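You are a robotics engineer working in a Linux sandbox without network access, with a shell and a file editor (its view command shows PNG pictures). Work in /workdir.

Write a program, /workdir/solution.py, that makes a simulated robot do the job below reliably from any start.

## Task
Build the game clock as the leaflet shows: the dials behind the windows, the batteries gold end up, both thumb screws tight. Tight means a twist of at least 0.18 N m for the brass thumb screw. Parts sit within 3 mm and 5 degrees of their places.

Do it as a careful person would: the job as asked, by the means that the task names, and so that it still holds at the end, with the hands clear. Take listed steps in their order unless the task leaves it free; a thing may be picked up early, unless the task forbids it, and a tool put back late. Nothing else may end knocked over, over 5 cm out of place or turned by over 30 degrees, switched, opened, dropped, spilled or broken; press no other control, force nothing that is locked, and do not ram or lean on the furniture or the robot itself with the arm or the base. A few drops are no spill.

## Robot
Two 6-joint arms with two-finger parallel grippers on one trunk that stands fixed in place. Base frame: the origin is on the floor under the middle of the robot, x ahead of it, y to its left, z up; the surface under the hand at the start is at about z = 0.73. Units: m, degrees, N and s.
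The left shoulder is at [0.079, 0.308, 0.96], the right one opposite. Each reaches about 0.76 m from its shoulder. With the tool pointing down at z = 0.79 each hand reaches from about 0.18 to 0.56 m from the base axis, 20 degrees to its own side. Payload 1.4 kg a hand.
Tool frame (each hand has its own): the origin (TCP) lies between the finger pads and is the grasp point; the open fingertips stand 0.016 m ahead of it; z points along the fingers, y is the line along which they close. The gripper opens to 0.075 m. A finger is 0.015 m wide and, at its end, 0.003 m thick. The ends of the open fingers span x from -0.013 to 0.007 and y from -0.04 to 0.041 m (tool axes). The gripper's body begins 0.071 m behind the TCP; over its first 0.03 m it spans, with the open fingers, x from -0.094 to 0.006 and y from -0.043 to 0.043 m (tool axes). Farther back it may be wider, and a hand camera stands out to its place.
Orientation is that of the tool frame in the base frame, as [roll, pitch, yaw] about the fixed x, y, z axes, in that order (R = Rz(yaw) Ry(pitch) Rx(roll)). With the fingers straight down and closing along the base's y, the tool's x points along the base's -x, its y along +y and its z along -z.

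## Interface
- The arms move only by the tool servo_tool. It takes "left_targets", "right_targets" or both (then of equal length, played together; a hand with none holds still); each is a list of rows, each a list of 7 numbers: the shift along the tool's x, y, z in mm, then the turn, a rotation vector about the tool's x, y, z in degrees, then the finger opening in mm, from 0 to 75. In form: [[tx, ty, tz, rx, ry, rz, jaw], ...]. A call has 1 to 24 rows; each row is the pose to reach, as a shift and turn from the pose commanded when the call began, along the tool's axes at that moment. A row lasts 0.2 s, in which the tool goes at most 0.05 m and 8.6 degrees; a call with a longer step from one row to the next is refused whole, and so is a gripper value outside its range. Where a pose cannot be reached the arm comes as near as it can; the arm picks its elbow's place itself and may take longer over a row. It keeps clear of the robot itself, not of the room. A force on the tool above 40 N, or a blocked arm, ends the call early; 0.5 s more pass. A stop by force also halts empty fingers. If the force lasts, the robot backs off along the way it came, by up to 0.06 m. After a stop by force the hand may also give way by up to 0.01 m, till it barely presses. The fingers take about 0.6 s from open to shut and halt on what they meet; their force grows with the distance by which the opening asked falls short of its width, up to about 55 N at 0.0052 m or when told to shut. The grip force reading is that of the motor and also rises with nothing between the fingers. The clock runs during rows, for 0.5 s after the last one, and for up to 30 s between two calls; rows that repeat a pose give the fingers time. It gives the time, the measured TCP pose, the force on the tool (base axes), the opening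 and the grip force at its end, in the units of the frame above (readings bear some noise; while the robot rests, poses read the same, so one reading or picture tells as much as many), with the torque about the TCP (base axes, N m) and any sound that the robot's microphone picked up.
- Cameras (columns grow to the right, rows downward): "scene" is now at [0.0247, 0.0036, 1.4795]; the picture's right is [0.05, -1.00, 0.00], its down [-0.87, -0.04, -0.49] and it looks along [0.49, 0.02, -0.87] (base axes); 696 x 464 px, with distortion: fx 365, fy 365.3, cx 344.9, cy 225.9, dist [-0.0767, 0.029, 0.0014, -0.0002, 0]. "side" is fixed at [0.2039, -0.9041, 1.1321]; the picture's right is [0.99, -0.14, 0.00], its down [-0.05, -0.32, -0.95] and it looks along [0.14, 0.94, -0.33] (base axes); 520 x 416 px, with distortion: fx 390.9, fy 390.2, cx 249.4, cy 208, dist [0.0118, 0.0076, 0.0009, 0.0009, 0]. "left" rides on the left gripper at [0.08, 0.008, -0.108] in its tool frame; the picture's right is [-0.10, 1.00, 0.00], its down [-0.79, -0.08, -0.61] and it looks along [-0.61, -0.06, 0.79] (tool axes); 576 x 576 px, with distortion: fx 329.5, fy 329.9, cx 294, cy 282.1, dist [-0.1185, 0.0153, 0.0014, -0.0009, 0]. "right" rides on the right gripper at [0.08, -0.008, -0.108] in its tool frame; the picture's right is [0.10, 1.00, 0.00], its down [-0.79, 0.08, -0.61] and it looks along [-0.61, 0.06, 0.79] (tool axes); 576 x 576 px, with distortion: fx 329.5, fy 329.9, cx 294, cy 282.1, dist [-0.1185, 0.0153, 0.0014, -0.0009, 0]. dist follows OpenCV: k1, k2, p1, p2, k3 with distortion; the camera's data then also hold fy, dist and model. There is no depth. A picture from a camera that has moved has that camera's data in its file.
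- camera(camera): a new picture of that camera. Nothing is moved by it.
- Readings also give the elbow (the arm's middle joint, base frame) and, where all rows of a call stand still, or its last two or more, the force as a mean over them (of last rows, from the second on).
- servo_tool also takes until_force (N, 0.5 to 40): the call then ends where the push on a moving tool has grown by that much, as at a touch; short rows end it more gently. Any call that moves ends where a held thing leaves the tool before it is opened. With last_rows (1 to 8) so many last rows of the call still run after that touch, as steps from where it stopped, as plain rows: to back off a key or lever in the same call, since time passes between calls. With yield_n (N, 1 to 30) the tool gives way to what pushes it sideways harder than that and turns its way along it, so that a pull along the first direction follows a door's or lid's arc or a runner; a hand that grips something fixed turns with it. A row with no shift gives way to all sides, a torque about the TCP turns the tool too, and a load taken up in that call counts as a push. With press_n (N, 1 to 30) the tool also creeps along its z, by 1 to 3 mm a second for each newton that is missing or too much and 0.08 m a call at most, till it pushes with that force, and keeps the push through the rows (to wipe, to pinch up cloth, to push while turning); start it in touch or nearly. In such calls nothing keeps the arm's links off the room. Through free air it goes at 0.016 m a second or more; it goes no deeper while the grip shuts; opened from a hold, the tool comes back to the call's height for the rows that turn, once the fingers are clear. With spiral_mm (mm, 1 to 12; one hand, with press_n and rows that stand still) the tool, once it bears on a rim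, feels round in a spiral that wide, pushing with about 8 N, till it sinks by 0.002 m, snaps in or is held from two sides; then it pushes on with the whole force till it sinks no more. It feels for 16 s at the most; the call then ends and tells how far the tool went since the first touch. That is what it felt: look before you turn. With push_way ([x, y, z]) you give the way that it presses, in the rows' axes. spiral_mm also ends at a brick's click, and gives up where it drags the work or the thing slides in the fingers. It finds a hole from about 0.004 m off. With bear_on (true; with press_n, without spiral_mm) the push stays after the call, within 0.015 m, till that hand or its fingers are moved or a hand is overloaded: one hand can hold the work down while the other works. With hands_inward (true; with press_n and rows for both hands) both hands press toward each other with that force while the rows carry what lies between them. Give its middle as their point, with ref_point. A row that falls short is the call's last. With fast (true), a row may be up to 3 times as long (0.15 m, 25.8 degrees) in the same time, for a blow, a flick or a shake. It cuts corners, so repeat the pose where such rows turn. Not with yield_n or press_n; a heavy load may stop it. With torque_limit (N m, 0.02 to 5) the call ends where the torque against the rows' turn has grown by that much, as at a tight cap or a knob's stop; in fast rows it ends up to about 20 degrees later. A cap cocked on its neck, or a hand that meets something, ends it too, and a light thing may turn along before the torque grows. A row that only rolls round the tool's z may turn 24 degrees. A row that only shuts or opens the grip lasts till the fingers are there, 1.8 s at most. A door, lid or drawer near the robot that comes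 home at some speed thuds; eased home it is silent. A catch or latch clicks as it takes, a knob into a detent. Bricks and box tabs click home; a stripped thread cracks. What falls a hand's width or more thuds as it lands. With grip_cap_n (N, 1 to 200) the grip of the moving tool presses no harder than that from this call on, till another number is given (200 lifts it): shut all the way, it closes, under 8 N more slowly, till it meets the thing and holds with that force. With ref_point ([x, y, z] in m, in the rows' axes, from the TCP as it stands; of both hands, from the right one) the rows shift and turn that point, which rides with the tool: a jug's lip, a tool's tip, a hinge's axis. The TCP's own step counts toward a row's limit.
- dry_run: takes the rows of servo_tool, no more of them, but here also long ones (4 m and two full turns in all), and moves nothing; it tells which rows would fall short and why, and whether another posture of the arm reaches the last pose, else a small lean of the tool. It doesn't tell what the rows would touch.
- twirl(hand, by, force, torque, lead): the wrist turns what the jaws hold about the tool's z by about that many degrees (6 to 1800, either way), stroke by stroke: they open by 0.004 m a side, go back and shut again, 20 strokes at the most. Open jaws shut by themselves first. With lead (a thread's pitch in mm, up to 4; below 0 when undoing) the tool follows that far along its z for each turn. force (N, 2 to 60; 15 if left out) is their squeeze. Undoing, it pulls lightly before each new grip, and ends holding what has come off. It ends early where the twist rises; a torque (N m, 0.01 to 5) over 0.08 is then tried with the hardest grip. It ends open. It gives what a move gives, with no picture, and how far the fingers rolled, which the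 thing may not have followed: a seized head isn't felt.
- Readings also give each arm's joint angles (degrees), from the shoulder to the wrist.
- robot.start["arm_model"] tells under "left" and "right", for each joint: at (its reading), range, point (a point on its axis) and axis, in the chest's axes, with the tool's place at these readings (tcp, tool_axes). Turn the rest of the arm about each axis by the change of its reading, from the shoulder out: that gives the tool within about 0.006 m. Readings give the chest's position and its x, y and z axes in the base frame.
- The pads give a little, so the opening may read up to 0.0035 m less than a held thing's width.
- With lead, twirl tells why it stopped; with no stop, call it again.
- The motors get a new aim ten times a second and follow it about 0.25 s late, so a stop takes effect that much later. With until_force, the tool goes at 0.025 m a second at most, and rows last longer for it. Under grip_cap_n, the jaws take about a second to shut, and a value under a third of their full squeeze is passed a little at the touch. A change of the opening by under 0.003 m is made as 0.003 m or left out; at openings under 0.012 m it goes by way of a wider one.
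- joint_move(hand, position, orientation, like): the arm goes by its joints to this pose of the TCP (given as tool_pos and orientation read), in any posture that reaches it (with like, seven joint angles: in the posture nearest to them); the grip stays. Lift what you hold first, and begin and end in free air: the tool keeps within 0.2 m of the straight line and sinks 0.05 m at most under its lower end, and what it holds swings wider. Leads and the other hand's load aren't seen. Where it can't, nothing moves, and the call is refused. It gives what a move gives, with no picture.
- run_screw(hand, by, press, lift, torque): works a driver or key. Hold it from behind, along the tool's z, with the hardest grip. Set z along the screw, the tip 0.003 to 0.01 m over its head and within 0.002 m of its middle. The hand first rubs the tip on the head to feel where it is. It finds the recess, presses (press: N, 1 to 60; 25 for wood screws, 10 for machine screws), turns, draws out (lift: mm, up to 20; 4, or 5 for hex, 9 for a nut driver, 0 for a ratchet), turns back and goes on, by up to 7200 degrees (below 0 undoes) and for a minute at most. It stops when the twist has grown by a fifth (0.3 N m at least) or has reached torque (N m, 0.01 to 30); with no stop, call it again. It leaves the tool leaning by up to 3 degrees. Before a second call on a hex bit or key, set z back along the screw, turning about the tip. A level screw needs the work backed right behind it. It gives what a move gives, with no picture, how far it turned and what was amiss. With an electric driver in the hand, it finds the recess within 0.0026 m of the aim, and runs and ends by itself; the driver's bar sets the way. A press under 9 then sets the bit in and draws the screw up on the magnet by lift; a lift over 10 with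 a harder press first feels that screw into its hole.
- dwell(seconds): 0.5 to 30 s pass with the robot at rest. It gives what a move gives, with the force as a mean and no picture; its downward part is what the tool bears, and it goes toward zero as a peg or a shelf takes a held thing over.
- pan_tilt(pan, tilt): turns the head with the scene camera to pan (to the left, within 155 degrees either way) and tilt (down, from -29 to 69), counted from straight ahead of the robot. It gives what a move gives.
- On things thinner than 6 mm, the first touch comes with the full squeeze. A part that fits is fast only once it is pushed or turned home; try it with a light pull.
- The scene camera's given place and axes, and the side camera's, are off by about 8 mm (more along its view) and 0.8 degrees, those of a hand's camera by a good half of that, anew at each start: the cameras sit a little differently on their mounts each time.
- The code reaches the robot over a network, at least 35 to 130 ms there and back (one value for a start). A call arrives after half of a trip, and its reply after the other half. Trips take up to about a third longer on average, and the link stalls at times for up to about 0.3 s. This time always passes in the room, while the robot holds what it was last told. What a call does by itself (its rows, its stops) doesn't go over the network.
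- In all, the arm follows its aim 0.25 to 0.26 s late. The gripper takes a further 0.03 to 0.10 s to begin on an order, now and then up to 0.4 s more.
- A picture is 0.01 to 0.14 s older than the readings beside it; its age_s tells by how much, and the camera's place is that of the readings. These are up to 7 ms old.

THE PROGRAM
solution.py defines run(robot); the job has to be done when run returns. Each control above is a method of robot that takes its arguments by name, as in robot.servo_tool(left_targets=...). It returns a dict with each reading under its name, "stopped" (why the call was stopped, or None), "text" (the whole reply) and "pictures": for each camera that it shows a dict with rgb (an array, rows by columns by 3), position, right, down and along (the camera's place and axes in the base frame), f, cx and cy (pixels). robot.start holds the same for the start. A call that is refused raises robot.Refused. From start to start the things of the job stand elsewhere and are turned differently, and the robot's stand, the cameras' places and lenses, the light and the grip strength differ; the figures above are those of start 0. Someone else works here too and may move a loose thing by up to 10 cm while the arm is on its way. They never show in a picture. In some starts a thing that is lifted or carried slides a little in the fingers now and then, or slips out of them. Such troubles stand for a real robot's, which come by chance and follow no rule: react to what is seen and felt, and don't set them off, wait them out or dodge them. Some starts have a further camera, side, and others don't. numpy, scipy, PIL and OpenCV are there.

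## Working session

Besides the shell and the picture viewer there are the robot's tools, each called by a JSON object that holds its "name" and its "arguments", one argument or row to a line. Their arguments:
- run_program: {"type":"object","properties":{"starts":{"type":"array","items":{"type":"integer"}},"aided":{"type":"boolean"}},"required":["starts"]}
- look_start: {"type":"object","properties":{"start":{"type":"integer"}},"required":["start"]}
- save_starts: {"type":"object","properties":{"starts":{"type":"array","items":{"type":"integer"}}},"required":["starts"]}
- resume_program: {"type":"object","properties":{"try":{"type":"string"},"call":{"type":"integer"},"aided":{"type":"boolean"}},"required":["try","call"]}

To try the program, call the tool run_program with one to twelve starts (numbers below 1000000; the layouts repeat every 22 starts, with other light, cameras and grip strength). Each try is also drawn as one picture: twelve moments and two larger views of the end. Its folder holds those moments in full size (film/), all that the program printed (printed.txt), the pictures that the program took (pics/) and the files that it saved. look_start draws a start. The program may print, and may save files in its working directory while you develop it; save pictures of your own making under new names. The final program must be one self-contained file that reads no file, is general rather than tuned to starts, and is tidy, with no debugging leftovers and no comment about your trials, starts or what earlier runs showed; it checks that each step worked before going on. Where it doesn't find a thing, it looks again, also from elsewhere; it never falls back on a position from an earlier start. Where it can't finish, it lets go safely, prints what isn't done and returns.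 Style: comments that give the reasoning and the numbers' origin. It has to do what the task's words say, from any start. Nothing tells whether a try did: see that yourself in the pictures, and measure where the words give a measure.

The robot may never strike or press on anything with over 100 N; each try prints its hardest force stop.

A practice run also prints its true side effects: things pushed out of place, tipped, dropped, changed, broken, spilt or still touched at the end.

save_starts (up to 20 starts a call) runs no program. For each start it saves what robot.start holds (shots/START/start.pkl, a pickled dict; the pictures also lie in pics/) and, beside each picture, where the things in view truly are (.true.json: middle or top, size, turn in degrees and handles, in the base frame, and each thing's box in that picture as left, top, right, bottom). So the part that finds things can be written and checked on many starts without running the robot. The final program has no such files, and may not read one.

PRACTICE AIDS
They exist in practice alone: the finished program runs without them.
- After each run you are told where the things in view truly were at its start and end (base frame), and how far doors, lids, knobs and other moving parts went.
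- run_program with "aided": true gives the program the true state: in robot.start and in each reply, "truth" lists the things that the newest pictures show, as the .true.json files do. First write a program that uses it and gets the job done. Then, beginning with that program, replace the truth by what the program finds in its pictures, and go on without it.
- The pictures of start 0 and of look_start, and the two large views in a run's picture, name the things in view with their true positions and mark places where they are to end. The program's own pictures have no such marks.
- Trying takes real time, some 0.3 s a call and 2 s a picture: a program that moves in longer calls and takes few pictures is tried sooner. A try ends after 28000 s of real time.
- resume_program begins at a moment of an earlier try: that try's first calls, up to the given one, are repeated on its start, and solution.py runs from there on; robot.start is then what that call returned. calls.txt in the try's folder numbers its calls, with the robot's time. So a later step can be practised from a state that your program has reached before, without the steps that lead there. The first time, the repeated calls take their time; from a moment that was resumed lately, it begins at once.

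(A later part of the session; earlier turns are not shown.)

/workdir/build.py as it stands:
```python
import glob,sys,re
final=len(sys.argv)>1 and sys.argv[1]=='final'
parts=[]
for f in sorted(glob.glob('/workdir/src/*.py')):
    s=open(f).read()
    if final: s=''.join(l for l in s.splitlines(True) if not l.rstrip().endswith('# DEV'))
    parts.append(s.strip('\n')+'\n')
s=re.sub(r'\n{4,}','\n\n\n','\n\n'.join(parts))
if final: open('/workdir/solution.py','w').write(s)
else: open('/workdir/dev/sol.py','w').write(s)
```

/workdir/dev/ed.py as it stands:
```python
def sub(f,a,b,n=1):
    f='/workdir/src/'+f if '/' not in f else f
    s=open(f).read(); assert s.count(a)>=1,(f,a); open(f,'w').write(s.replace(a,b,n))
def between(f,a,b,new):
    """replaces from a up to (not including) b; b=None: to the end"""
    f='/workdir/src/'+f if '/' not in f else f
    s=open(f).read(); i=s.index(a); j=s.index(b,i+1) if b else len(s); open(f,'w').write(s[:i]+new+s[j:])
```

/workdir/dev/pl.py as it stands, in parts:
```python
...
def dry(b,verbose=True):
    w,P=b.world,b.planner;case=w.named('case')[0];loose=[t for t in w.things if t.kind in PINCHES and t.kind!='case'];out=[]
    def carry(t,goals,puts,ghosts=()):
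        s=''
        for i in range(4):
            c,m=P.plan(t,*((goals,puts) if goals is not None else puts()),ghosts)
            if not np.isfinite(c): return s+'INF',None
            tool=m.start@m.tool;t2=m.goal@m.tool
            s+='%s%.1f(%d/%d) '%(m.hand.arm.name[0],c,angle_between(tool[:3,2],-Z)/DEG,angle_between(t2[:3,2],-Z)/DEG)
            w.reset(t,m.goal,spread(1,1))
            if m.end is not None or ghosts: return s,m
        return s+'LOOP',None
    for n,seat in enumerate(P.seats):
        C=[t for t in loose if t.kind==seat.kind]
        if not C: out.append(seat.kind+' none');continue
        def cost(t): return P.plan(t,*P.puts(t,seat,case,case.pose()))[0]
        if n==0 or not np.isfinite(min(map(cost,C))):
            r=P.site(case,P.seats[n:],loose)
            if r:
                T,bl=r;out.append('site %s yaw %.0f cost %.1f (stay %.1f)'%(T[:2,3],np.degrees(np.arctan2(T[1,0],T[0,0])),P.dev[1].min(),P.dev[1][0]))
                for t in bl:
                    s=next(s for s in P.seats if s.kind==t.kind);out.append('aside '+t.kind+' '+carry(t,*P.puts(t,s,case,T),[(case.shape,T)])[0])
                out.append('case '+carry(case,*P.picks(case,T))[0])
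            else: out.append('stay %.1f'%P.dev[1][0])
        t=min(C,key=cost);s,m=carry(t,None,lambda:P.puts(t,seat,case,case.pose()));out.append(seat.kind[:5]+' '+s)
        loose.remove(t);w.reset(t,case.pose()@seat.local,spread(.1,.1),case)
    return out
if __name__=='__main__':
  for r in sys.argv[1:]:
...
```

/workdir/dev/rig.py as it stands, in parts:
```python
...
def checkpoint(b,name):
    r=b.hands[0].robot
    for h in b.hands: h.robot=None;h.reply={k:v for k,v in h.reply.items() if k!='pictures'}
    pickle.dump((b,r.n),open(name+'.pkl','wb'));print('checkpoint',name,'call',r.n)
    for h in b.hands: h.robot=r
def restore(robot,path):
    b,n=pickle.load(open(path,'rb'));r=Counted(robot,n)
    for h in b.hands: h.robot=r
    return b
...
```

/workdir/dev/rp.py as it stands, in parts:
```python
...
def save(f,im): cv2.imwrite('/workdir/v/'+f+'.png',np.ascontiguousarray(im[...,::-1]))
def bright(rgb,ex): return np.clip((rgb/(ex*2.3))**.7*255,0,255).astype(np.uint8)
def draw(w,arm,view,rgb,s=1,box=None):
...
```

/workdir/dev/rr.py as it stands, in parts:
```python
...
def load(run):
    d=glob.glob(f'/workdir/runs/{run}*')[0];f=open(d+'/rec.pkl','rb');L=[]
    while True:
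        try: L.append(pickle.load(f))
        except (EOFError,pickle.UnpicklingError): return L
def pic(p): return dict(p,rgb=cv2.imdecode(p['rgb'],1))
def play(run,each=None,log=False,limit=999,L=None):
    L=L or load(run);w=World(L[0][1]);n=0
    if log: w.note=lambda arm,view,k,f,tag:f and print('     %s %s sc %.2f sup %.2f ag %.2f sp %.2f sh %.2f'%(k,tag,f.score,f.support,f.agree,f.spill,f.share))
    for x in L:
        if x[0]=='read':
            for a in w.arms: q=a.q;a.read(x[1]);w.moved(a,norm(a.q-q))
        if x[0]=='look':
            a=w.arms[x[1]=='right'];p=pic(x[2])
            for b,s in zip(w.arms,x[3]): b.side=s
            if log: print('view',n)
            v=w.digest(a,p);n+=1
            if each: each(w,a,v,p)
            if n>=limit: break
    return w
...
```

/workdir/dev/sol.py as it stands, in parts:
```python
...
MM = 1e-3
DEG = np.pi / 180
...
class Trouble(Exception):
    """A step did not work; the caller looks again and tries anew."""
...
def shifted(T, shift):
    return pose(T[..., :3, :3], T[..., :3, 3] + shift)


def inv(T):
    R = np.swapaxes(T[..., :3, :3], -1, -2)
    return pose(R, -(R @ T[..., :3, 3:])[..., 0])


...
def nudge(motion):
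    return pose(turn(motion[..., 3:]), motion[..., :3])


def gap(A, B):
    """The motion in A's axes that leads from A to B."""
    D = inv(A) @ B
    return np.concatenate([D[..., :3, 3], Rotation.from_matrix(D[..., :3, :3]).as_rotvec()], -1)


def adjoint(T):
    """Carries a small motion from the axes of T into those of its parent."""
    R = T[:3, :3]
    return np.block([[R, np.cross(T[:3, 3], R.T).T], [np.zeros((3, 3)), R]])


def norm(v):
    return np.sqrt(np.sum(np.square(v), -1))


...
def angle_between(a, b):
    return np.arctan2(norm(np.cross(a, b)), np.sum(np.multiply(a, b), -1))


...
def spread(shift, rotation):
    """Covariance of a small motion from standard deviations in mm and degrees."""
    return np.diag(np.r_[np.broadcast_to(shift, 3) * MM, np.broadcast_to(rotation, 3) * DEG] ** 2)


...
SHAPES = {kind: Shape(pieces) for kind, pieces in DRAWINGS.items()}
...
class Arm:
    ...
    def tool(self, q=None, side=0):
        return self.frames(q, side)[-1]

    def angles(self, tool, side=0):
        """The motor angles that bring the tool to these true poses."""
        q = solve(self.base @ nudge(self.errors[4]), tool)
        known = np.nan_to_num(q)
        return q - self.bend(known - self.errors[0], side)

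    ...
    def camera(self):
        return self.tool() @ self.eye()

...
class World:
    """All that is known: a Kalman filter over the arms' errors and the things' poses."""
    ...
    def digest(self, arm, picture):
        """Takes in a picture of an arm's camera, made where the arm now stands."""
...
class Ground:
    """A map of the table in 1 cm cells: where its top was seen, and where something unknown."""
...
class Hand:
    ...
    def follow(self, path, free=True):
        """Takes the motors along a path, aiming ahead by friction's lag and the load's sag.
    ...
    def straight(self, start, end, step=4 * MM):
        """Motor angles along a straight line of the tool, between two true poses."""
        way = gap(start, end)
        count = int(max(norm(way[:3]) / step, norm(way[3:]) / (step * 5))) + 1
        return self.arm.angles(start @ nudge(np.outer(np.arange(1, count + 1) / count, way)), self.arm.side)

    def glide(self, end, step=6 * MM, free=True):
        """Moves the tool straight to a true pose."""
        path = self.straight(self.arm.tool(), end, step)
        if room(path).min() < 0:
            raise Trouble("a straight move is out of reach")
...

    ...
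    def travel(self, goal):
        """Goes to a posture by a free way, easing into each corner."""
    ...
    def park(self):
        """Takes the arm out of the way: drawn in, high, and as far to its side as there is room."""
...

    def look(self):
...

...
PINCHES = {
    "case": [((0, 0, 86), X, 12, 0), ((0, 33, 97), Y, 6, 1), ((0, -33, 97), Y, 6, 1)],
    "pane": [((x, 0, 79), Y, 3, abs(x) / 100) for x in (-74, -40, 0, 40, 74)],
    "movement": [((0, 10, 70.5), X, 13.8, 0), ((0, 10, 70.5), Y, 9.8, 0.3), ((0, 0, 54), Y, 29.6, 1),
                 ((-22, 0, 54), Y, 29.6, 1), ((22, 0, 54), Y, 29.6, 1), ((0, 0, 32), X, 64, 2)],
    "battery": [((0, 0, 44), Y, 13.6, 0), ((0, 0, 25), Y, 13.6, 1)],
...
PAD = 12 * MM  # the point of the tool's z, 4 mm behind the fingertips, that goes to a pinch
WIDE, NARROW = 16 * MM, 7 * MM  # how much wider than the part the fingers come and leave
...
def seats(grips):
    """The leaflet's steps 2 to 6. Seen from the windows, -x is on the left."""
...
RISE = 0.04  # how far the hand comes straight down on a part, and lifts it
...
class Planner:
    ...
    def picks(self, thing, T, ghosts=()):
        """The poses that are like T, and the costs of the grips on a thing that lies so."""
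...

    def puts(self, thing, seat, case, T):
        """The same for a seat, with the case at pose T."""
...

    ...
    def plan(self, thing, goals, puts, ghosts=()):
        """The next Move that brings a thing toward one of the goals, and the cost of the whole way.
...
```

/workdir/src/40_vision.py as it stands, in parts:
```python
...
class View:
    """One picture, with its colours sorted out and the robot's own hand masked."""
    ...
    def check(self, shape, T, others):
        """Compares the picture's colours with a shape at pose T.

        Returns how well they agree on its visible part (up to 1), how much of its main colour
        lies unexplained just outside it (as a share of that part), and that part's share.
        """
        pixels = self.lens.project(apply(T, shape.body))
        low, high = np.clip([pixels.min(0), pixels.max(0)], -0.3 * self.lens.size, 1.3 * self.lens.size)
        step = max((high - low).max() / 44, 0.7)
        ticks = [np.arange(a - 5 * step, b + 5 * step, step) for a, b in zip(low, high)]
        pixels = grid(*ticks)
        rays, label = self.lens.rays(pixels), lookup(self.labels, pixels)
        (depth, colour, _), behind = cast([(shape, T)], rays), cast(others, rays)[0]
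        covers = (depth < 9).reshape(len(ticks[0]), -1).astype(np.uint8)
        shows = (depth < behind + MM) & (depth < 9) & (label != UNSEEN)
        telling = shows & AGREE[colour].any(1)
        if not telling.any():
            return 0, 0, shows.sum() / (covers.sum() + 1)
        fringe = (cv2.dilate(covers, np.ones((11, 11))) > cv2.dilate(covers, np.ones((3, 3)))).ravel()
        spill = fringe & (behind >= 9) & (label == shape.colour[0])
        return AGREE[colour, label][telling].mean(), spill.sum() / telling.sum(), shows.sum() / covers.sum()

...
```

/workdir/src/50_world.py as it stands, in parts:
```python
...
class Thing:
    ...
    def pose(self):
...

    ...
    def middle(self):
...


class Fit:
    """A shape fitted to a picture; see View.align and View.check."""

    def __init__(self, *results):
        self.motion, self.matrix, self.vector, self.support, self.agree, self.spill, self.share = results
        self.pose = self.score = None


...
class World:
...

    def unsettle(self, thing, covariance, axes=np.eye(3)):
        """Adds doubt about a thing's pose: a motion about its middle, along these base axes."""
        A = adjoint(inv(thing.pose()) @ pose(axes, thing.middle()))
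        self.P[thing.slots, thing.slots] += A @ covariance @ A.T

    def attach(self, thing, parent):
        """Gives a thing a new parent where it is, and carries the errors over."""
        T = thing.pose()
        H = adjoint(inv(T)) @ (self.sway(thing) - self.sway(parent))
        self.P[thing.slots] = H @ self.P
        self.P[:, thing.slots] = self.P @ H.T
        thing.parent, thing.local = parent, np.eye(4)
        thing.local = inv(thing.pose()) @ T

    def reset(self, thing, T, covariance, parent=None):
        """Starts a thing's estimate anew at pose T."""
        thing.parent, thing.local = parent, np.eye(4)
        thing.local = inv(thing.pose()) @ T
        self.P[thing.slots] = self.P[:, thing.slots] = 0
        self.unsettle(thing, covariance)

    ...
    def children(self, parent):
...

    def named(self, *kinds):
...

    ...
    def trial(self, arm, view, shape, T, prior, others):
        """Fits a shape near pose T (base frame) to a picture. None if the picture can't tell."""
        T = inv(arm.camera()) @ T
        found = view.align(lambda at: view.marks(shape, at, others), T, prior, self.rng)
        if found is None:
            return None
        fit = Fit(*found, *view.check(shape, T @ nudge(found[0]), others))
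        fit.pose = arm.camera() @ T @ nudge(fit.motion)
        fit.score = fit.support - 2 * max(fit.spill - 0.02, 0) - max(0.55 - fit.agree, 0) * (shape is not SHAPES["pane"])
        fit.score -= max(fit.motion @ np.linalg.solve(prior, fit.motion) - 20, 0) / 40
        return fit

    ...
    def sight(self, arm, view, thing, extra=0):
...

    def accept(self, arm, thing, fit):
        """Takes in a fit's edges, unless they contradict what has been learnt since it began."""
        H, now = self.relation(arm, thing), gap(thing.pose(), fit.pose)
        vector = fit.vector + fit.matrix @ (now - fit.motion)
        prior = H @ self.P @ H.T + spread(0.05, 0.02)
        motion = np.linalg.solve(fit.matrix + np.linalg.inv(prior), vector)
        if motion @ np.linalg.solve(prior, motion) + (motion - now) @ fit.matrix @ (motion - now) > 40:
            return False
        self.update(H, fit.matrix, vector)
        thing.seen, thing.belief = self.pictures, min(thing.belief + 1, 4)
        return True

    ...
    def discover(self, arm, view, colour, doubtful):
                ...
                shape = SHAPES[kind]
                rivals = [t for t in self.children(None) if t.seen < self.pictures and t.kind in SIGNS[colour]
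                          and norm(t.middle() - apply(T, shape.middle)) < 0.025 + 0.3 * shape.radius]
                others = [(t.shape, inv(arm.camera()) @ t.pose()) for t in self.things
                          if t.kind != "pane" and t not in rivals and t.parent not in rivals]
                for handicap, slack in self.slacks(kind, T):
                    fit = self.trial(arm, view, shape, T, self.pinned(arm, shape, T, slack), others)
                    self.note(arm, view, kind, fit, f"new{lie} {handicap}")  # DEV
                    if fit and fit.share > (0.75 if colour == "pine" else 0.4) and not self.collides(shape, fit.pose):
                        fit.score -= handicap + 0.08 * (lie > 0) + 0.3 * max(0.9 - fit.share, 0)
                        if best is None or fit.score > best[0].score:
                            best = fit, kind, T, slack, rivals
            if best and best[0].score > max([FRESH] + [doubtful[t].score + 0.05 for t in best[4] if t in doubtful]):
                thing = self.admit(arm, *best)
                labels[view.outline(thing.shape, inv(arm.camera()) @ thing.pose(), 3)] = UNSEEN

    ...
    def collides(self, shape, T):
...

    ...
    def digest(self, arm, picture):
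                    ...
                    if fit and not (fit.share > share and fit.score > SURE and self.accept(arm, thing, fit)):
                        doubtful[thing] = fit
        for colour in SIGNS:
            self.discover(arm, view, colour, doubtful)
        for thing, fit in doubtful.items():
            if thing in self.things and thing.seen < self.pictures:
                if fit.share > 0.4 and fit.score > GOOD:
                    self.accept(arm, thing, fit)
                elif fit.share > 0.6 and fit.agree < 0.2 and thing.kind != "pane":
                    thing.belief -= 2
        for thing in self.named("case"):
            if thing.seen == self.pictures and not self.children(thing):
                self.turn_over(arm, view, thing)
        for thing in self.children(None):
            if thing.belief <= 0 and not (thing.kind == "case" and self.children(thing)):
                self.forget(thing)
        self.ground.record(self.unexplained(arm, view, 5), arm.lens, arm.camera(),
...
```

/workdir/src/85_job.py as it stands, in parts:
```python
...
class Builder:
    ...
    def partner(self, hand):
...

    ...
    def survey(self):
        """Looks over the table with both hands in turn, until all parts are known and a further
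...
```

```bash
cd /workdir/dev; python - <<'E'
from ed import *
between('50_world.py','    def unsettle(','    def attach','''    def unsettle(self, thing, covariance, frame=None):
        """Adds doubt about a thing's pose: a motion in this frame, or about its middle."""
        A = adjoint(inv(thing.pose()) @ (pose(p=thing.middle()) if frame is None else frame))
        self.P[thing.slots, thing.slots] += A @ covariance @ A.T

''')
sub('50_world.py','def reset(self, thing, T, covariance, parent=None):','def reset(self, thing, T, covariance, parent=None, frame=None):')
sub('50_world.py','''        self.P[thing.slots] = self.P[:, thing.slots] = 0
        self.unsettle(thing, covariance)''','''        self.P[thing.slots] = self.P[:, thing.slots] = 0
        self.unsettle(thing, covariance, frame)''')
E
cat > /workdir/src/80_handling.py <<'E'
# ------------------------------------------------------------------------------- handling

# Weights in N, from how far the arm sags under them.
WEIGHTS = {"case": 7.0, "top": 1.0, "movement": 0.6, "pane": 0.5}


class Carry:
    """Carries out one Move: takes the thing up, and sets it down or into its seat."""

    def __init__(self, world, move, thing):
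        self.world, self.move, self.thing, self.hand, self.arm = world, move, thing, move.hand, move.hand.arm

    def see(self, *things):
        """Takes a picture; tells whether all these things showed where they were expected."""
        self.hand.look()
        return all(thing in self.world.things and thing.seen == self.world.pictures for thing in things)

    def pick(self):
        world, hand, thing, move = self.world, self.hand, self.thing, self.move
        variant = inv(thing.pose()) @ move.start

        def grip(rise=0.0):
            return shifted(thing.pose() @ variant @ move.tool, rise * Z)

        hand.grip(move.width + WIDE)
        planned = grip()
        for rise, go in ((RISE, lambda T: hand.travel(self.arm.angles(T))), (0.012, hand.glide)):
            go(grip(rise))
            seen = self.see(thing)
            change = gap(planned, grip())
            print("  look", seen, change[:3] / MM, change[3:] / DEG)  # DEV
            if not seen or norm(change[:3]) > 8 * MM or norm(change[3:]) > 8 * DEG:
                raise Trouble(f"the {thing.kind} is not where it was")
        hand.glide(grip(), 3 * MM)
        print("  miss", gap(grip(), self.arm.tool()) / np.repeat((MM, DEG), 3))  # DEV
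        hand.grip(0)
        print("  width", self.arm.width, move.width)  # DEV
        # The pads centre the thing and turn it flat to them; along them it stays as it was.
        pads = self.arm.tool() @ pose(p=PAD * Z)
        ideal = self.arm.tool() @ inv(move.tool)
        off = gap(pads, thing.pose() @ variant @ inv(ideal) @ pads) * (1, 0, 1, 0, 1, 0)
        world.reset(thing, pads @ nudge(off) @ inv(pads) @ ideal, spread((1, 0.3, 1), (0.7, 1.5, 0.7)), self.arm, pads)
        hand.load = sum(WEIGHTS.get(t.kind, 0.2) for t in [thing] + world.children(thing))
        hand.glide(shifted(self.arm.tool(), RISE * Z), 4 * MM)
        before = thing.local
        seen = self.see(thing)
        print("  held", seen, self.arm.width, gap(before, thing.local) / np.repeat((MM, DEG), 3))  # DEV

    def let_go(self, parent, rise):
        hand, thing = self.hand, self.thing
        hand.load = 0
        self.world.attach(thing, parent)
        hand.grip(self.move.width + NARROW)
        hand.glide(shifted(self.arm.tool(), rise * Z), 4 * MM)

    def put(self):
        """Sets the thing down on the table."""
        hand, thing = self.hand, self.thing

        def aim(rise):
            return shifted(self.move.goal, rise * Z) @ inv(thing.local)

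        hand.travel(self.arm.angles(aim(RISE)))
        print("  over", self.see(thing), gap(aim(RISE), self.arm.tool()) / np.repeat((MM, DEG), 3))  # DEV
        hand.glide(aim(0.012))
        print("  low", gap(aim(0.012), self.arm.tool()) / np.repeat((MM, DEG), 3))  # DEV
        hand.glide(aim(-3 * MM), 2 * MM, free=False)
        hand.load = 0
        hand.glide(aim(-3 * MM), free=False)
        print("  down", gap(aim(0), self.arm.tool()) / np.repeat((MM, DEG), 3))  # DEV
        self.let_go(None, RISE)
        self.world.unsettle(thing, spread((2, 2, 0.5), (0.5, 0.5, 2)))
        print("  put", self.see(thing), gap(self.move.goal, thing.pose()) / np.repeat((MM, DEG), 3))  # DEV

    def insert(self, seat, case):
        """Puts the thing into its seat."""
        hand, thing, move = self.hand, self.thing, self.move
        local, drop = seat.poses[move.end], seat.drop[move.end, move.grip]
        base = seat.local @ inv(local)

        def aim(height, aside=(0, 0)):
            return case.pose() @ shifted(local, (*aside, height)) @ inv(thing.local)

        def where():
            return gap(seat.local, inv(case.pose()) @ thing.pose() @ inv(local) @ seat.local)

        hand.travel(self.arm.angles(aim(seat.over)))
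        print("  over", self.see(thing), case.seen == self.world.pictures, where() / np.repeat((MM, DEG), 3))  # DEV
        hand.glide(aim(seat.mouth + 4 * MM))
        print("  near", self.see(thing), case.seen == self.world.pictures, where() / np.repeat((MM, DEG), 3))  # DEV
        bias = np.zeros(2)
        for peck in range(25):
            up = shifted(self.arm.tool(), (seat.mouth + 4 * MM - where()[2]) * Z)
            path = [hand.straight(self.arm.tool(), up), hand.straight(aim(seat.mouth + 4 * MM, bias), aim(seat.mouth - 7 * MM, bias), 2 * MM)]
            hand.follow(np.vstack(path), free=False)
            now = where()
            print("  peck", peck, (now - (0, 0, seat.mouth, 0, 0, 0)) / np.repeat((MM, DEG), 3))  # DEV
            if now[2] < seat.mouth - 3.5 * MM:
                break
            bias -= 0.4 * now[:2]
            if peck % 6 == 0:
                print("  touch", self.see(thing), case.seen == self.world.pictures, (where() - (0, 0, seat.mouth, 0, 0, 0)) / np.repeat((MM, DEG), 3))  # DEV
        else:
            raise Trouble(f"the {thing.kind} does not go in")
        hand.glide(aim(drop, now[:2]), 3 * MM, free=False)
        print("  in", self.see(thing), drop, where() / np.repeat((MM, DEG), 3))  # DEV
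        self.let_go(case, seat.over - drop)
        self.world.reset(thing, case.pose() @ seat.local, spread((0.5, 0.5, 3), 1), case)
        print("  left", self.see(thing), gap(seat.local, thing.local) / np.repeat((MM, DEG), 3))  # DEV
E
cat >> /workdir/src/85_job.py <<'E'

    def loose(self):
        return [t for t in self.world.things if t.kind in PINCHES and t.kind != "case" and t.parent is not self.case]

    def bring(self, thing, goals, seat=None, ghosts=()):
        """Brings a thing to one of goals(), by way of stopovers where needed."""
        for _ in range(6):
            cost, move = self.planner.plan(thing, *goals(), ghosts)
            if not np.isfinite(cost):
                raise Trouble(f"there is no way to bring the {thing.kind} to its place")
            print(thing.kind, move.hand.arm.name, "cost %.1f" % cost, move.end, "tilt %.0f" % (angle_between((move.start @ move.tool)[:3, 2], -Z) / DEG))  # DEV
            self.partner(move.hand).park()
            carry = Carry(self.world, move, thing)
            try:
                carry.pick()
            except Trouble as trouble:
                print(trouble)
                continue
            self.mark("held " + thing.kind, carry)  # DEV
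            if seat and move.end is not None:
                return carry.insert(seat, self.case)
            carry.put()
            if ghosts or move.end is not None:
                return
        raise Trouble(f"the {thing.kind} could not be brought to its place")

    def place_case(self, todo):
        case, planner = self.case, self.planner
        found = planner.site(case, todo, self.loose())
        if found:
            site, blockers = found
            for thing in blockers:
                seat = next(seat for seat in todo if seat.kind == thing.kind)
                self.bring(thing, lambda: planner.puts(thing, seat, case, site), ghosts=[(case.shape, site)])
            self.bring(case, lambda: planner.picks(case, site))

    def install(self, seat):
        def goals(thing):
            return self.planner.puts(thing, seat, self.case, self.case.pose())

        thing = min((t for t in self.loose() if t.kind == seat.kind), key=lambda t: self.planner.plan(t, *goals(t))[0])
        self.bring(thing, lambda: goals(thing), seat)
        seat.thing = thing

    def mark(self, *a):  # DEV
        pass  # DEV
E
cd /workdir; python build.py; cat > solution.py <<'E'
import os; os.environ['OMP_NUM_THREADS']='1'; os.environ['OPENBLAS_NUM_THREADS']='1'
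import sys; sys.path.insert(0,'/workdir/dev')
from rig import *
def run(robot):
    t0=time.time()
    b=restore(robot,'/workdir/runs/017_start0/survey.pkl')
    b.case=b.world.named('case')[0]
    b.place_case(b.seats)
    checkpoint(b,'case')
    for i,s in enumerate(b.seats[:3]):
        b.install(s)
        checkpoint(b,'seat%d'%i)
    print('t %.0f cpu %.0f'%(time.time()-t0,time.process_time()))
E
tail -3 runs/017_start0/calls.txt
```

```text
85 216.9 s camera
86 222.7 s servo_tool
87 222.8 s camera
```

{"name": "resume_program", "arguments": {
  "try": "017_start0",
  "call": 87
}}

```text
start 0: the program crashed; ended at 288 s after 32 calls; force stops 0; side effects: none; picture: runs/018_start0/film.png
truly, at the start (base frame, m): wooden clock case middle [0.52, -0.025, 0.782], turned -93.0 degrees; clear dial pane middle [0.498, 0.262, 0.778], turned -110.0 degrees; clock movement middle [0.393, 0.336, 0.768], turned -1.0 degrees; blue battery middle [0.491, 0.139, 0.755], turned 164.0 degrees; black clock plunger middle [0.336, 0.451, 0.75], turned -176.0 degrees; clock movement middle [0.55, -0.243, 0.768], turned 63.0 degrees; blue battery middle [0.243, -0.35, 0.755], turned -173.0 degrees; white clock plunger middle [0.35, -0.141, 0.75], turned 53.0 degrees; orange rocker bar middle [0.277, 0.116, 0.734], turned 38.0 degrees; wooden clock top middle [0.661, -0.282, 0.745], turned -98.0 degrees; brass thumb screw middle [0.382, 0.117, 0.739], turned -160.0 degrees; brass thumb screw middle [0.427, -0.243, 0.739], turned -70.0 degrees; small parts holder middle [0.31, -0.33, 0.741], turned -90.0 degrees; small parts holder middle [0.31, 0.27, 0.741], turned -90.0 degrees; rocker rest middle [0.345, -0.03, 0.736], turned -90.0 degrees;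 pane holder middle [0.498, 0.261, 0.74], turned -110.0 degrees
truly, at the end (base frame, m): wooden clock case middle [0.448, -0.014, 0.782], turned -74.0 degrees; clear dial pane middle [0.498, 0.262, 0.778], turned -110.0 degrees; clock movement middle [0.393, 0.336, 0.768], turned -1.0 degrees; blue battery middle [0.491, 0.139, 0.755], turned 164.0 degrees; black clock plunger middle [0.336, 0.451, 0.75], turned -176.0 degrees; clock movement middle [0.55, -0.243, 0.768], turned 63.0 degrees; blue battery middle [0.243, -0.35, 0.755], turned -173.0 degrees; white clock plunger middle [0.35, -0.141, 0.75], turned 53.0 degrees; orange rocker bar middle [0.277, 0.116, 0.734], turned 38.0 degrees; wooden clock top middle [0.661, -0.282, 0.745], turned -98.0 degrees; brass thumb screw middle [0.382, 0.117, 0.739], turned -160.0 degrees; brass thumb screw middle [0.427, -0.243, 0.739], turned -70.0 degrees; pane holder middle [0.498, 0.261, 0.74], turned -110.0 degrees; small parts holder middle [0.31, 0.27, 0.741], turned -90.0 degrees; game clock leaflet middle [0.731, 0.091, 0.863], turned -89.0 degrees; rocker rest middle [0.345, -0.03, 0.736], turned -90.0 degrees
case right cost 0.0 0 tilt 20
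  look True [-0.21  1.33  0.17] [ 0.05 -0.15 -0.03]
  look True [-0.04  0.62  0.19] [ 0.04 -0.14  0.21]
  miss [-0.26  0.51 -0.16  0.02 -0.33 -0.07]
  width 0.0119 0.012
  held True 0.0119 [-1.36  2.98  4.18  0.71  0.4   0.06]
  over False [-0.27 -2.2  -1.47  0.1   0.38  0.04]
  low [-2.89  0.42 -6.07 -0.18 -0.17 -0.05]
  down [-0.49  0.82 -2.13 -0.33 -0.16  0.1 ]
  put True [ 0.33 -1.03 -0.    0.    0.02 -0.21]
checkpoint case call 105
pane left cost 0.8 0 tilt 19
  look False [ 0.73 -1.13 -0.28] [ 0.05 -0.03  0.12]
the pane is not where it was
pane left cost 0.8 0 tilt 19
  look False [-0.09  0.08  0.01] [ 0.   -0.02 -0.  ]
the pane is not where it was
pane left cost 0.8 0 tilt 19
  look False [-0.2   0.14  0.05] [ 0.   -0.02 -0.01]
the pane is not where it was
pane left cost 0.8 0 tilt 19
  look False [-0.12  0.13  0.03] [ 0.   -0.01 -0.01]
the pane is not where it was
pane left cost 0.8 0 tilt 19
  look False [-0.04  0.04  0.  ] [-0.   -0.01 -0.  ]
the pane is not where it was
pane left cost 0.8 0 tilt 19
  look False [-0.07  0.1   0.01] [-0.01 -0.01 -0.01]
the pane is not where it was
Traceback (most recent call last):
  File "solution.py", line 11, in run
    b.install(s)
    ~~~~~~~~~^^^
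  File "/workdir/dev/sol.py", line 2029, in install
    self.bring(thing, lambda: goals(thing), seat)
    ~~~~~~~~~~^^^^^^^^^^^^^^^^^^^^^^^^^^^^^^^^^^^
  File "/workdir/dev/sol.py", line 2012, in bring
    raise Trouble(f"the {thing.kind} could not be brought to its place")
sol.Trouble: the pane could not be brought to its place
```

```bash
cd /workdir/dev; cat > vw.py <<'E'
"""vw.py run idx... : re-digests logged looks from their snapshots. idx may be n or n:x0,y0,size (crop)"""
from rr import *
def looks(run): return [x for x in load(run) if x[0]=='look']
def redo(x,log=True):
    arms,things,P,n=pickle.loads(x[4]);w=World.__new__(World);w.arms,w.things,w.pictures=arms,things,n
    w.P=np.zeros((72+240,)*2);w.P[:len(P),:len(P)]=P;w.ground=Ground(arms);w.rng=np.random.default_rng(0)
    if log: w.note=lambda arm,view,k,f,tag:f and print('     %s %s sc %.2f sup %.2f ag %.2f sp %.2f sh %.2f'%(k,tag,f.score,f.support,f.agree,f.spill,f.share),f.motion/np.repeat((MM,DEG),3))
    a=w.arms[x[1]=='right'];p=pic(x[2]);return w,a,w.digest(a,p),p
def tile(ims,n=3):
    ims=ims+[0*ims[0]]*(-len(ims)%n) if len(ims)>n else ims
    return np.vstack([np.hstack(ims[i:i+n]) for i in range(0,len(ims),n)])
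if __name__=='__main__':
    L=looks(sys.argv[1]);print(len(L),'looks');ims=[];raw='raw' in sys.argv;quiet='q' in sys.argv
    for s in sys.argv[2:]:
        if s in('raw','q'): continue
        i,*c=s.split(':');print('look',i);w,a,v,p=redo(L[int(i)],not quiet)
        x0,y0,n=map(int,c[0].split(',')) if c else (0,0,576);k=576/n
        im=cv2.resize(bright(p['rgb'],v.exposure),None,fx=k,fy=k,interpolation=cv2.INTER_CUBIC) if raw else draw(w,a,v,p['rgb'],k)
        ims.append(cv2.resize(im[int(y0*k):int(y0*k)+(576 if c else 480),int(x0*k):int(x0*k)+576],(576,576 if c else 480)))
    save('a',tile(ims))
E
python vw.py 018 0 1 2 3 4 5
```

```text
11 looks
look 0
     case old sc 0.65 sup 0.69 ag 0.89 sp 0.04 sh 0.99 [-0.58  1.01  0.01 -0.02  0.29 -0.26]
     top old sc 0.66 sup 0.66 ag 0.72 sp 0.00 sh 0.57 [-0.17  0.63 -1.45  0.08 -0.25 -0.22]
     movement old sc 0.95 sup 0.95 ag 0.90 sp 0.00 sh 0.55 [-0.88 -1.04 -1.86 -0.03  0.09  0.02]
     battery old sc 0.96 sup 0.96 ag 0.94 sp 0.00 sh 0.40 [ 1.48  1.11  1.08  0.28 -0.11  0.22]
     case old sc 0.66 sup 0.69 ag 0.89 sp 0.04 sh 0.99 [-0.58  1.01  0.01 -0.02  0.29 -0.26]
     top old sc 0.66 sup 0.66 ag 0.73 sp 0.00 sh 0.57 [-0.18  0.62 -1.45  0.08 -0.24 -0.22]
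     movement old sc 0.95 sup 0.95 ag 0.90 sp 0.00 sh 0.55 [-0.9  -1.09 -1.88 -0.03  0.1   0.02]
     battery old sc 0.90 sup 0.90 ag 0.91 sp 0.00 sh 0.41 [ 0.61  1.85  3.54  0.45  0.   -4.81]
     case new0 0 sc 0.65 sup 0.69 ag 0.89 sp 0.04 sh 0.99 [-4.6   0.1  -0.15  0.    0.02  0.99]
     case new0 0 sc 0.85 sup 0.89 ag 0.70 sp 0.04 sh 0.99 [ 6.33 10.04 -0.14 -0.02 -0.01 -0.13]
look 1
     case old sc 0.64 sup 0.64 ag 0.89 sp 0.02 sh 0.96 [-0.18 -1.42 -1.02 -0.17  0.01 -0.  ]
     top old sc 0.53 sup 0.53 ag 0.60 sp 0.00 sh 0.26 [ 0.7   0.66 -1.06  0.08 -0.04  0.03]
     movement old sc 0.93 sup 0.93 ag 0.83 sp 0.02 sh 0.19 [-0.61  0.49 -0.93  0.11  0.09  0.01]
     battery old sc 1.00 sup 1.00 ag 1.00 sp 0.00 sh 0.09 [-1.33  0.54 -0.2   0.02  0.13 -0.07]
     case old sc 0.64 sup 0.64 ag 0.89 sp 0.02 sh 0.96 [-0.18 -1.43 -1.02 -0.17  0.01 -0.  ]
     top old sc 0.56 sup 0.56 ag 0.60 sp 0.00 sh 0.26 [ 0.67  0.68 -1.07  0.08 -0.04  0.02]
     movement old sc 0.97 sup 0.97 ag 0.83 sp 0.02 sh 0.19 [-0.62  0.49 -0.93  0.11  0.09  0.01]
     battery old sc 1.00 sup 1.00 ag 0.96 sp 0.00 sh 0.09 [-0.74  0.6   0.86  0.1   0.06 -0.21]
     case new0 0 sc 0.64 sup 0.64 ag 0.89 sp 0.02 sh 0.96 [ 5.02 -3.34 -0.16  0.15  0.03 -1.19]
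     case new0 0 sc 0.84 sup 0.84 ag 0.70 sp 0.02 sh 0.96 [ 0.92  1.11 -0.14 -0.13 -0.02  1.5 ]
     white plunger new1 0 sc -0.23 sup 0.37 ag 0.96 sp 0.32 sh 0.87 [-2.32 -0.13  0.51  0.02  2.97  0.85]
     white plunger new1 0 sc -0.29 sup 0.44 ag 0.92 sp 0.39 sh 1.00 [-6.57  0.36 -1.24  0.01 -5.4  -1.55]
     white plunger new0 0 sc -0.34 sup 0.33 ag 0.43 sp 0.29 sh 0.88 [ 1.16 -1.32 -0.01 -0.02  0.02  0.26]
look 2
     case old sc 0.63 sup 0.63 ag 0.89 sp 0.00 sh 0.93 [ 0.01  0.19  0.98  0.12  0.08 -0.02]
     top old sc 0.65 sup 0.69 ag 0.51 sp 0.00 sh 0.07 [-0.32 -2.39  3.38 -0.41  0.07  0.02]
     movement old sc 1.00 sup 1.00 ag 0.87 sp 0.01 sh 0.19 [ 0.09 -2.63  2.56 -0.42 -0.05  0.01]
     battery old sc 0.95 sup 0.95 ag 0.96 sp 0.00 sh 0.35 [ 3.26  1.86  3.22  0.35 -0.5  -1.33]
     case old sc 0.63 sup 0.63 ag 0.89 sp 0.00 sh 0.93 [ 0.01  0.19  0.98  0.12  0.08 -0.02]
     top old sc 0.65 sup 0.69 ag 0.51 sp 0.00 sh 0.07 [-0.32 -2.39  3.38 -0.41  0.06  0.02]
     movement old sc 1.00 sup 1.00 ag 0.87 sp 0.01 sh 0.19 [ 0.09 -2.63  2.56 -0.42 -0.05  0.01]
     battery old sc 0.95 sup 0.95 ag 0.97 sp 0.00 sh 0.34 [ 0.77  2.6   2.63  0.38 -0.24 -1.42]
look 3
     case old sc 0.06 sup 0.06 ag 0.74 sp 0.00 sh 0.92 [-0.05 -0.08  0.11 -0.09 -0.04  0.03]
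     rocker rest old sc 0.88 sup 0.88 ag 1.00 sp 0.00 sh 0.01 [ 0.63 -0.44  0.23 -0.08 -0.09 -0.01]
     movement old sc 0.48 sup 0.48 ag 0.94 sp 0.02 sh 0.11 [-5.79 -0.44  1.01 -0.09  0.55 -0.43]
     screw old sc 0.65 sup 0.65 ag 0.90 sp 0.00 sh 0.97 [-0.41 -0.5   0.87 -0.93  0.17  0.03]
     pane old sc -0.02 sup 0.53 ag 0.00 sp 0.00 sh 0.28 [ 0.68 -0.84  0.8   0.05 -0.21 -0.18]
     case old sc 0.06 sup 0.06 ag 0.74 sp 0.00 sh 0.92 [-0.05 -0.08  0.11 -0.09 -0.04  0.03]
     rocker rest old sc 0.88 sup 0.88 ag 1.00 sp 0.00 sh 0.01 [ 0.63 -0.44  0.23 -0.08 -0.09 -0.01]
     movement old sc 0.48 sup 0.48 ag 0.94 sp 0.02 sh 0.11 [-5.78 -0.44  1.01 -0.09  0.55 -0.43]
     screw old sc 0.68 sup 0.68 ag 0.90 sp 0.00 sh 0.97 [-0.42 -0.48  0.88 -0.92  0.17  0.04]
     pane old sc -0.02 sup 0.53 ag 0.00 sp 0.00 sh 0.28 [ 0.67 -0.85  0.77  0.05 -0.2  -0.19]
     screw new0 0 sc 0.70 sup 0.70 ag 0.91 sp 0.00 sh 0.97 [-0.4  -0.57  0.13 -1.73  1.7   0.78]
     white plunger new1 0 sc -0.87 sup 0.58 ag 1.00 sp 0.74 sh 1.00 [ 1.38 -0.28 -0.84 -0.05  9.2   2.68]
     white plunger new0 0 sc -0.45 sup 0.32 ag 0.52 sp 0.39 sh 0.90 [ 6.03 -0.19  1.06  0.06 -0.07  0.01]
     white plunger new1 0 sc -0.49 sup 0.15 ag 0.67 sp 0.34 sh 1.00 [-2.86 -0.94  3.79  0.01  1.48  0.43]
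look 4
     case old sc 0.66 sup 0.66 ag 0.88 sp 0.02 sh 0.98 [ 1.45 -2.28 -2.73 -0.34 -0.2  -0.15]
     top old sc 0.69 sup 0.69 ag 0.89 sp 0.00 sh 0.38 [-1.48  1.52 -1.55  0.2   0.06 -0.16]
     pane holder old sc 1.00 sup 1.00 ag 0.99 sp 0.00 sh 0.50 [-0.56  1.25 -0.77  0.11  0.1   0.03]
     rocker rest old sc 0.90 sup 0.90 ag 1.00 sp 0.00 sh 0.02 [-0.05  1.42 -0.14  0.18  0.03  0.06]
     movement old sc 0.74 sup 0.83 ag 0.81 sp 0.06 sh 0.11 [-1.89  0.89 -0.66  0.12  0.18 -0.18]
     screw old sc 0.53 sup 0.53 ag 0.67 sp 0.00 sh 0.96 [ 0.53 -0.34 -1.39 -0.17  0.23  0.13]
     pane old sc 0.10 sup 0.65 ag 0.00 sp 0.00 sh 0.78 [ 0.25  1.59 -0.42  0.19 -0.11 -0.03]
     case old sc 0.66 sup 0.67 ag 0.88 sp 0.02 sh 0.98 [ 1.45 -2.28 -2.73 -0.34 -0.2  -0.15]
     top old sc 0.69 sup 0.69 ag 0.89 sp 0.00 sh 0.38 [-1.49  1.52 -1.55  0.2   0.07 -0.16]
     pane holder old sc 1.00 sup 1.00 ag 0.99 sp 0.00 sh 0.50 [-0.55  1.24 -0.77  0.1   0.1   0.03]
     rocker rest old sc 0.90 sup 0.90 ag 1.00 sp 0.00 sh 0.02 [ 0.12  0.33  0.07  0.04 -0.01 -0.05]
     movement old sc 0.76 sup 0.83 ag 0.79 sp 0.06 sh 0.11 [-1.3   0.73  0.3   0.1   0.08 -0.12]
     screw old sc 0.52 sup 0.52 ag 0.69 sp 0.00 sh 0.95 [-0.26 -0.19 -0.31 -0.39  0.12  0.04]
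     pane old sc 0.08 sup 0.63 ag 0.00 sp 0.00 sh 0.78 [ 0.47  0.2  -0.05  0.09 -0.17 -0.14]
     case new0 0 sc 0.65 sup 0.66 ag 0.87 sp 0.02 sh 0.98 [ 1.74  0.03 -0.22 -0.04  0.09 -1.21]
     case new0 0 sc 0.86 sup 0.87 ag 0.70 sp 0.02 sh 0.98 [ 4.66  8.69 -0.18  0.03 -0.08 -0.91]
     screw new0 0 sc 0.63 sup 0.63 ag 0.63 sp 0.01 sh 0.94 [ 1.49 -1.19  0.55 -3.61 -2.23 -0.91]
look 5
     pane holder old sc 0.93 sup 0.93 ag 0.99 sp 0.00 sh 0.75 [-1.09 -0.82  0.37 -0.14  0.14 -0.  ]
     holder old sc 1.00 sup 1.00 ag 0.83 sp 0.00 sh 0.11 [-0.05  0.07 -0.26  0.01  0.07  0.05]
     movement old sc 0.89 sup 0.89 ag 0.87 sp 0.00 sh 1.00 [ 0.09  0.69 -0.82  0.29 -0.07  0.02]
     black plunger old sc 0.91 sup 0.91 ag 0.75 sp 0.00 sh 1.00 [-1.46 -0.08 -0.79 -0.16 -0.06  4.82]
     pane old sc 0.44 sup 0.99 ag 0.00 sp 0.00 sh 0.88 [ 0.07  0.25  0.1   0.16 -0.2  -0.16]
     holder old sc 1.00 sup 1.00 ag 0.78 sp 0.00 sh 0.11 [ 0.15 -0.25  0.61 -0.09 -0.04 -0.03]
     pane old sc 0.44 sup 0.99 ag 0.00 sp 0.00 sh 0.88 [ 0.07  0.25  0.1   0.16 -0.2  -0.16]
```

View /workdir/v/a.png

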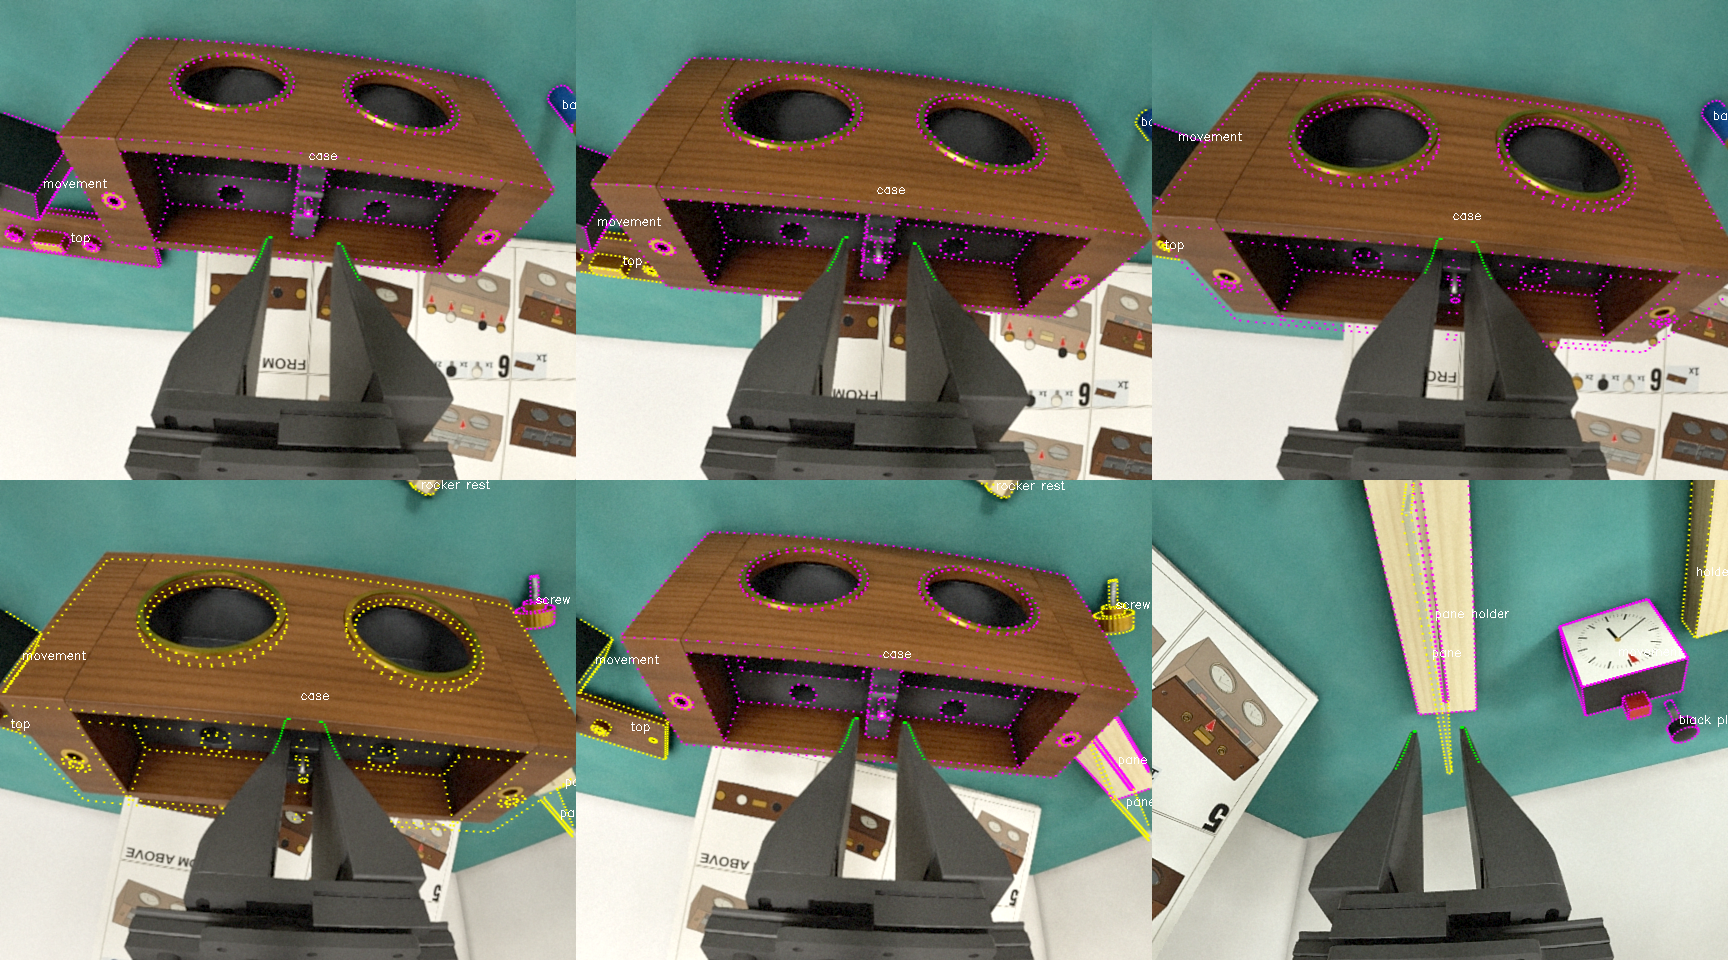

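```bash
cd /workdir/dev; python - <<'E'
from ed import *
sub('50_world.py','''        fit.pose = arm.camera() @ T @ nudge(fit.motion)
        fit.score = fit.support - 2 * max(fit.spill - 0.02, 0) - max(0.55 - fit.agree, 0) * (shape is not SHAPES["pane"])
''','''        fit.pose = T @ nudge(fit.motion)
        fit.score = fit.support - 2 * max(fit.spill - 0.02, 0) - max(0.55 - fit.agree, 0)
''')
sub('50_world.py','gap(thing.pose(), fit.pose)','gap(thing.pose(), arm.camera() @ fit.pose)')
sub('50_world.py','''if fit and fit.share > (0.75 if colour == "pine" else 0.4) and not self.collides(shape, fit.pose):''','''if fit and fit.share > (0.75 if colour == "pine" else 0.4) and \\
                            not self.collides(shape, arm.camera() @ fit.pose):''')
sub('50_world.py','''"""A shape fitted to a picture; see View.align and View.check."""''','''"""A shape fitted to a picture, with its pose in the camera; see View.align and View.check."""''')
sub('40_vision.py','''            return 0, 0, shows.sum() / (covers.sum() + 1)''','''            return 1, 0, shows.sum() / (covers.sum() + 1)''')
sub('50_world.py',''' and fit.agree < 0.2 and thing.kind != "pane":''',''' and fit.agree < 0.2:''')
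E
python ../build.py; cat > zm.py <<'E'
"""zm.py run look kind x0,y0,size ... : shows the marks of a fit, green found / red missed / blue unclear"""
from vw import *
def zoom(L,i,kind,x0,y0,n,k=0,size=800):
    w,a,v,p=redo(L[i],False);t=w.named(kind)[k];f=w.sight(a,v,t);px,nr,off,st,mk=v.fit;s=size/n
    print(i,kind,'sc %.2f sup %.2f sh %.2f'%(f.score,f.support,f.share),f.motion/np.repeat((MM,DEG),3))
    if x0 is None: x0,y0=np.clip(px.mean(0)-n/2,0,576-n).astype(int)
    im=cv2.resize(bright(p['rgb'],v.exposure)[y0:y0+n,x0:x0+n],(size,size),interpolation=cv2.INTER_CUBIC)
    clear=~mk[3]&(norm(mk[2])>25)
    for q,m,o,g,c in zip(px,nr,off,st,clear):
        u=((q-(x0,y0)+.5)*s-.5)*16;e=((q+m*o-(x0,y0)+.5)*s-.5)*16;col=(0,255,0) if g>.3 and abs(o)<1.2 else (255,0,0) if c else (0,120,255)
        cv2.circle(im,tuple(u.astype(int)),24,col,-1,cv2.LINE_AA,4)
        if g>.3: cv2.line(im,tuple(u.astype(int)),tuple(e.astype(int)),(255,255,255),1,cv2.LINE_AA,4)
    return im
if __name__=='__main__':
    L=looks(sys.argv[1]);ims=[]
    for s in sys.argv[2:]:
        i,kind,c,*k=s.split(':');c=list(map(int,c.split(',')));ims.append(zoom(L,int(i),kind,*([None,None]*(len(c)==1)+c),int(k[0]) if k else 0,800 if len(sys.argv)<5 else 560))
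    save('a',tile(ims))
E
python zm.py 018 1:case:10,30,290 5:pane:150,0,320
```

```text
1 case sc 0.64 sup 0.64 sh 0.96 [ 0.01  0.02 -0.01  0.03  0.01  0.  ]
5 pane sc 0.99 sup 0.99 sh 0.88 [ 0.04  0.08  0.05  0.06 -0.05 -0.03]
```

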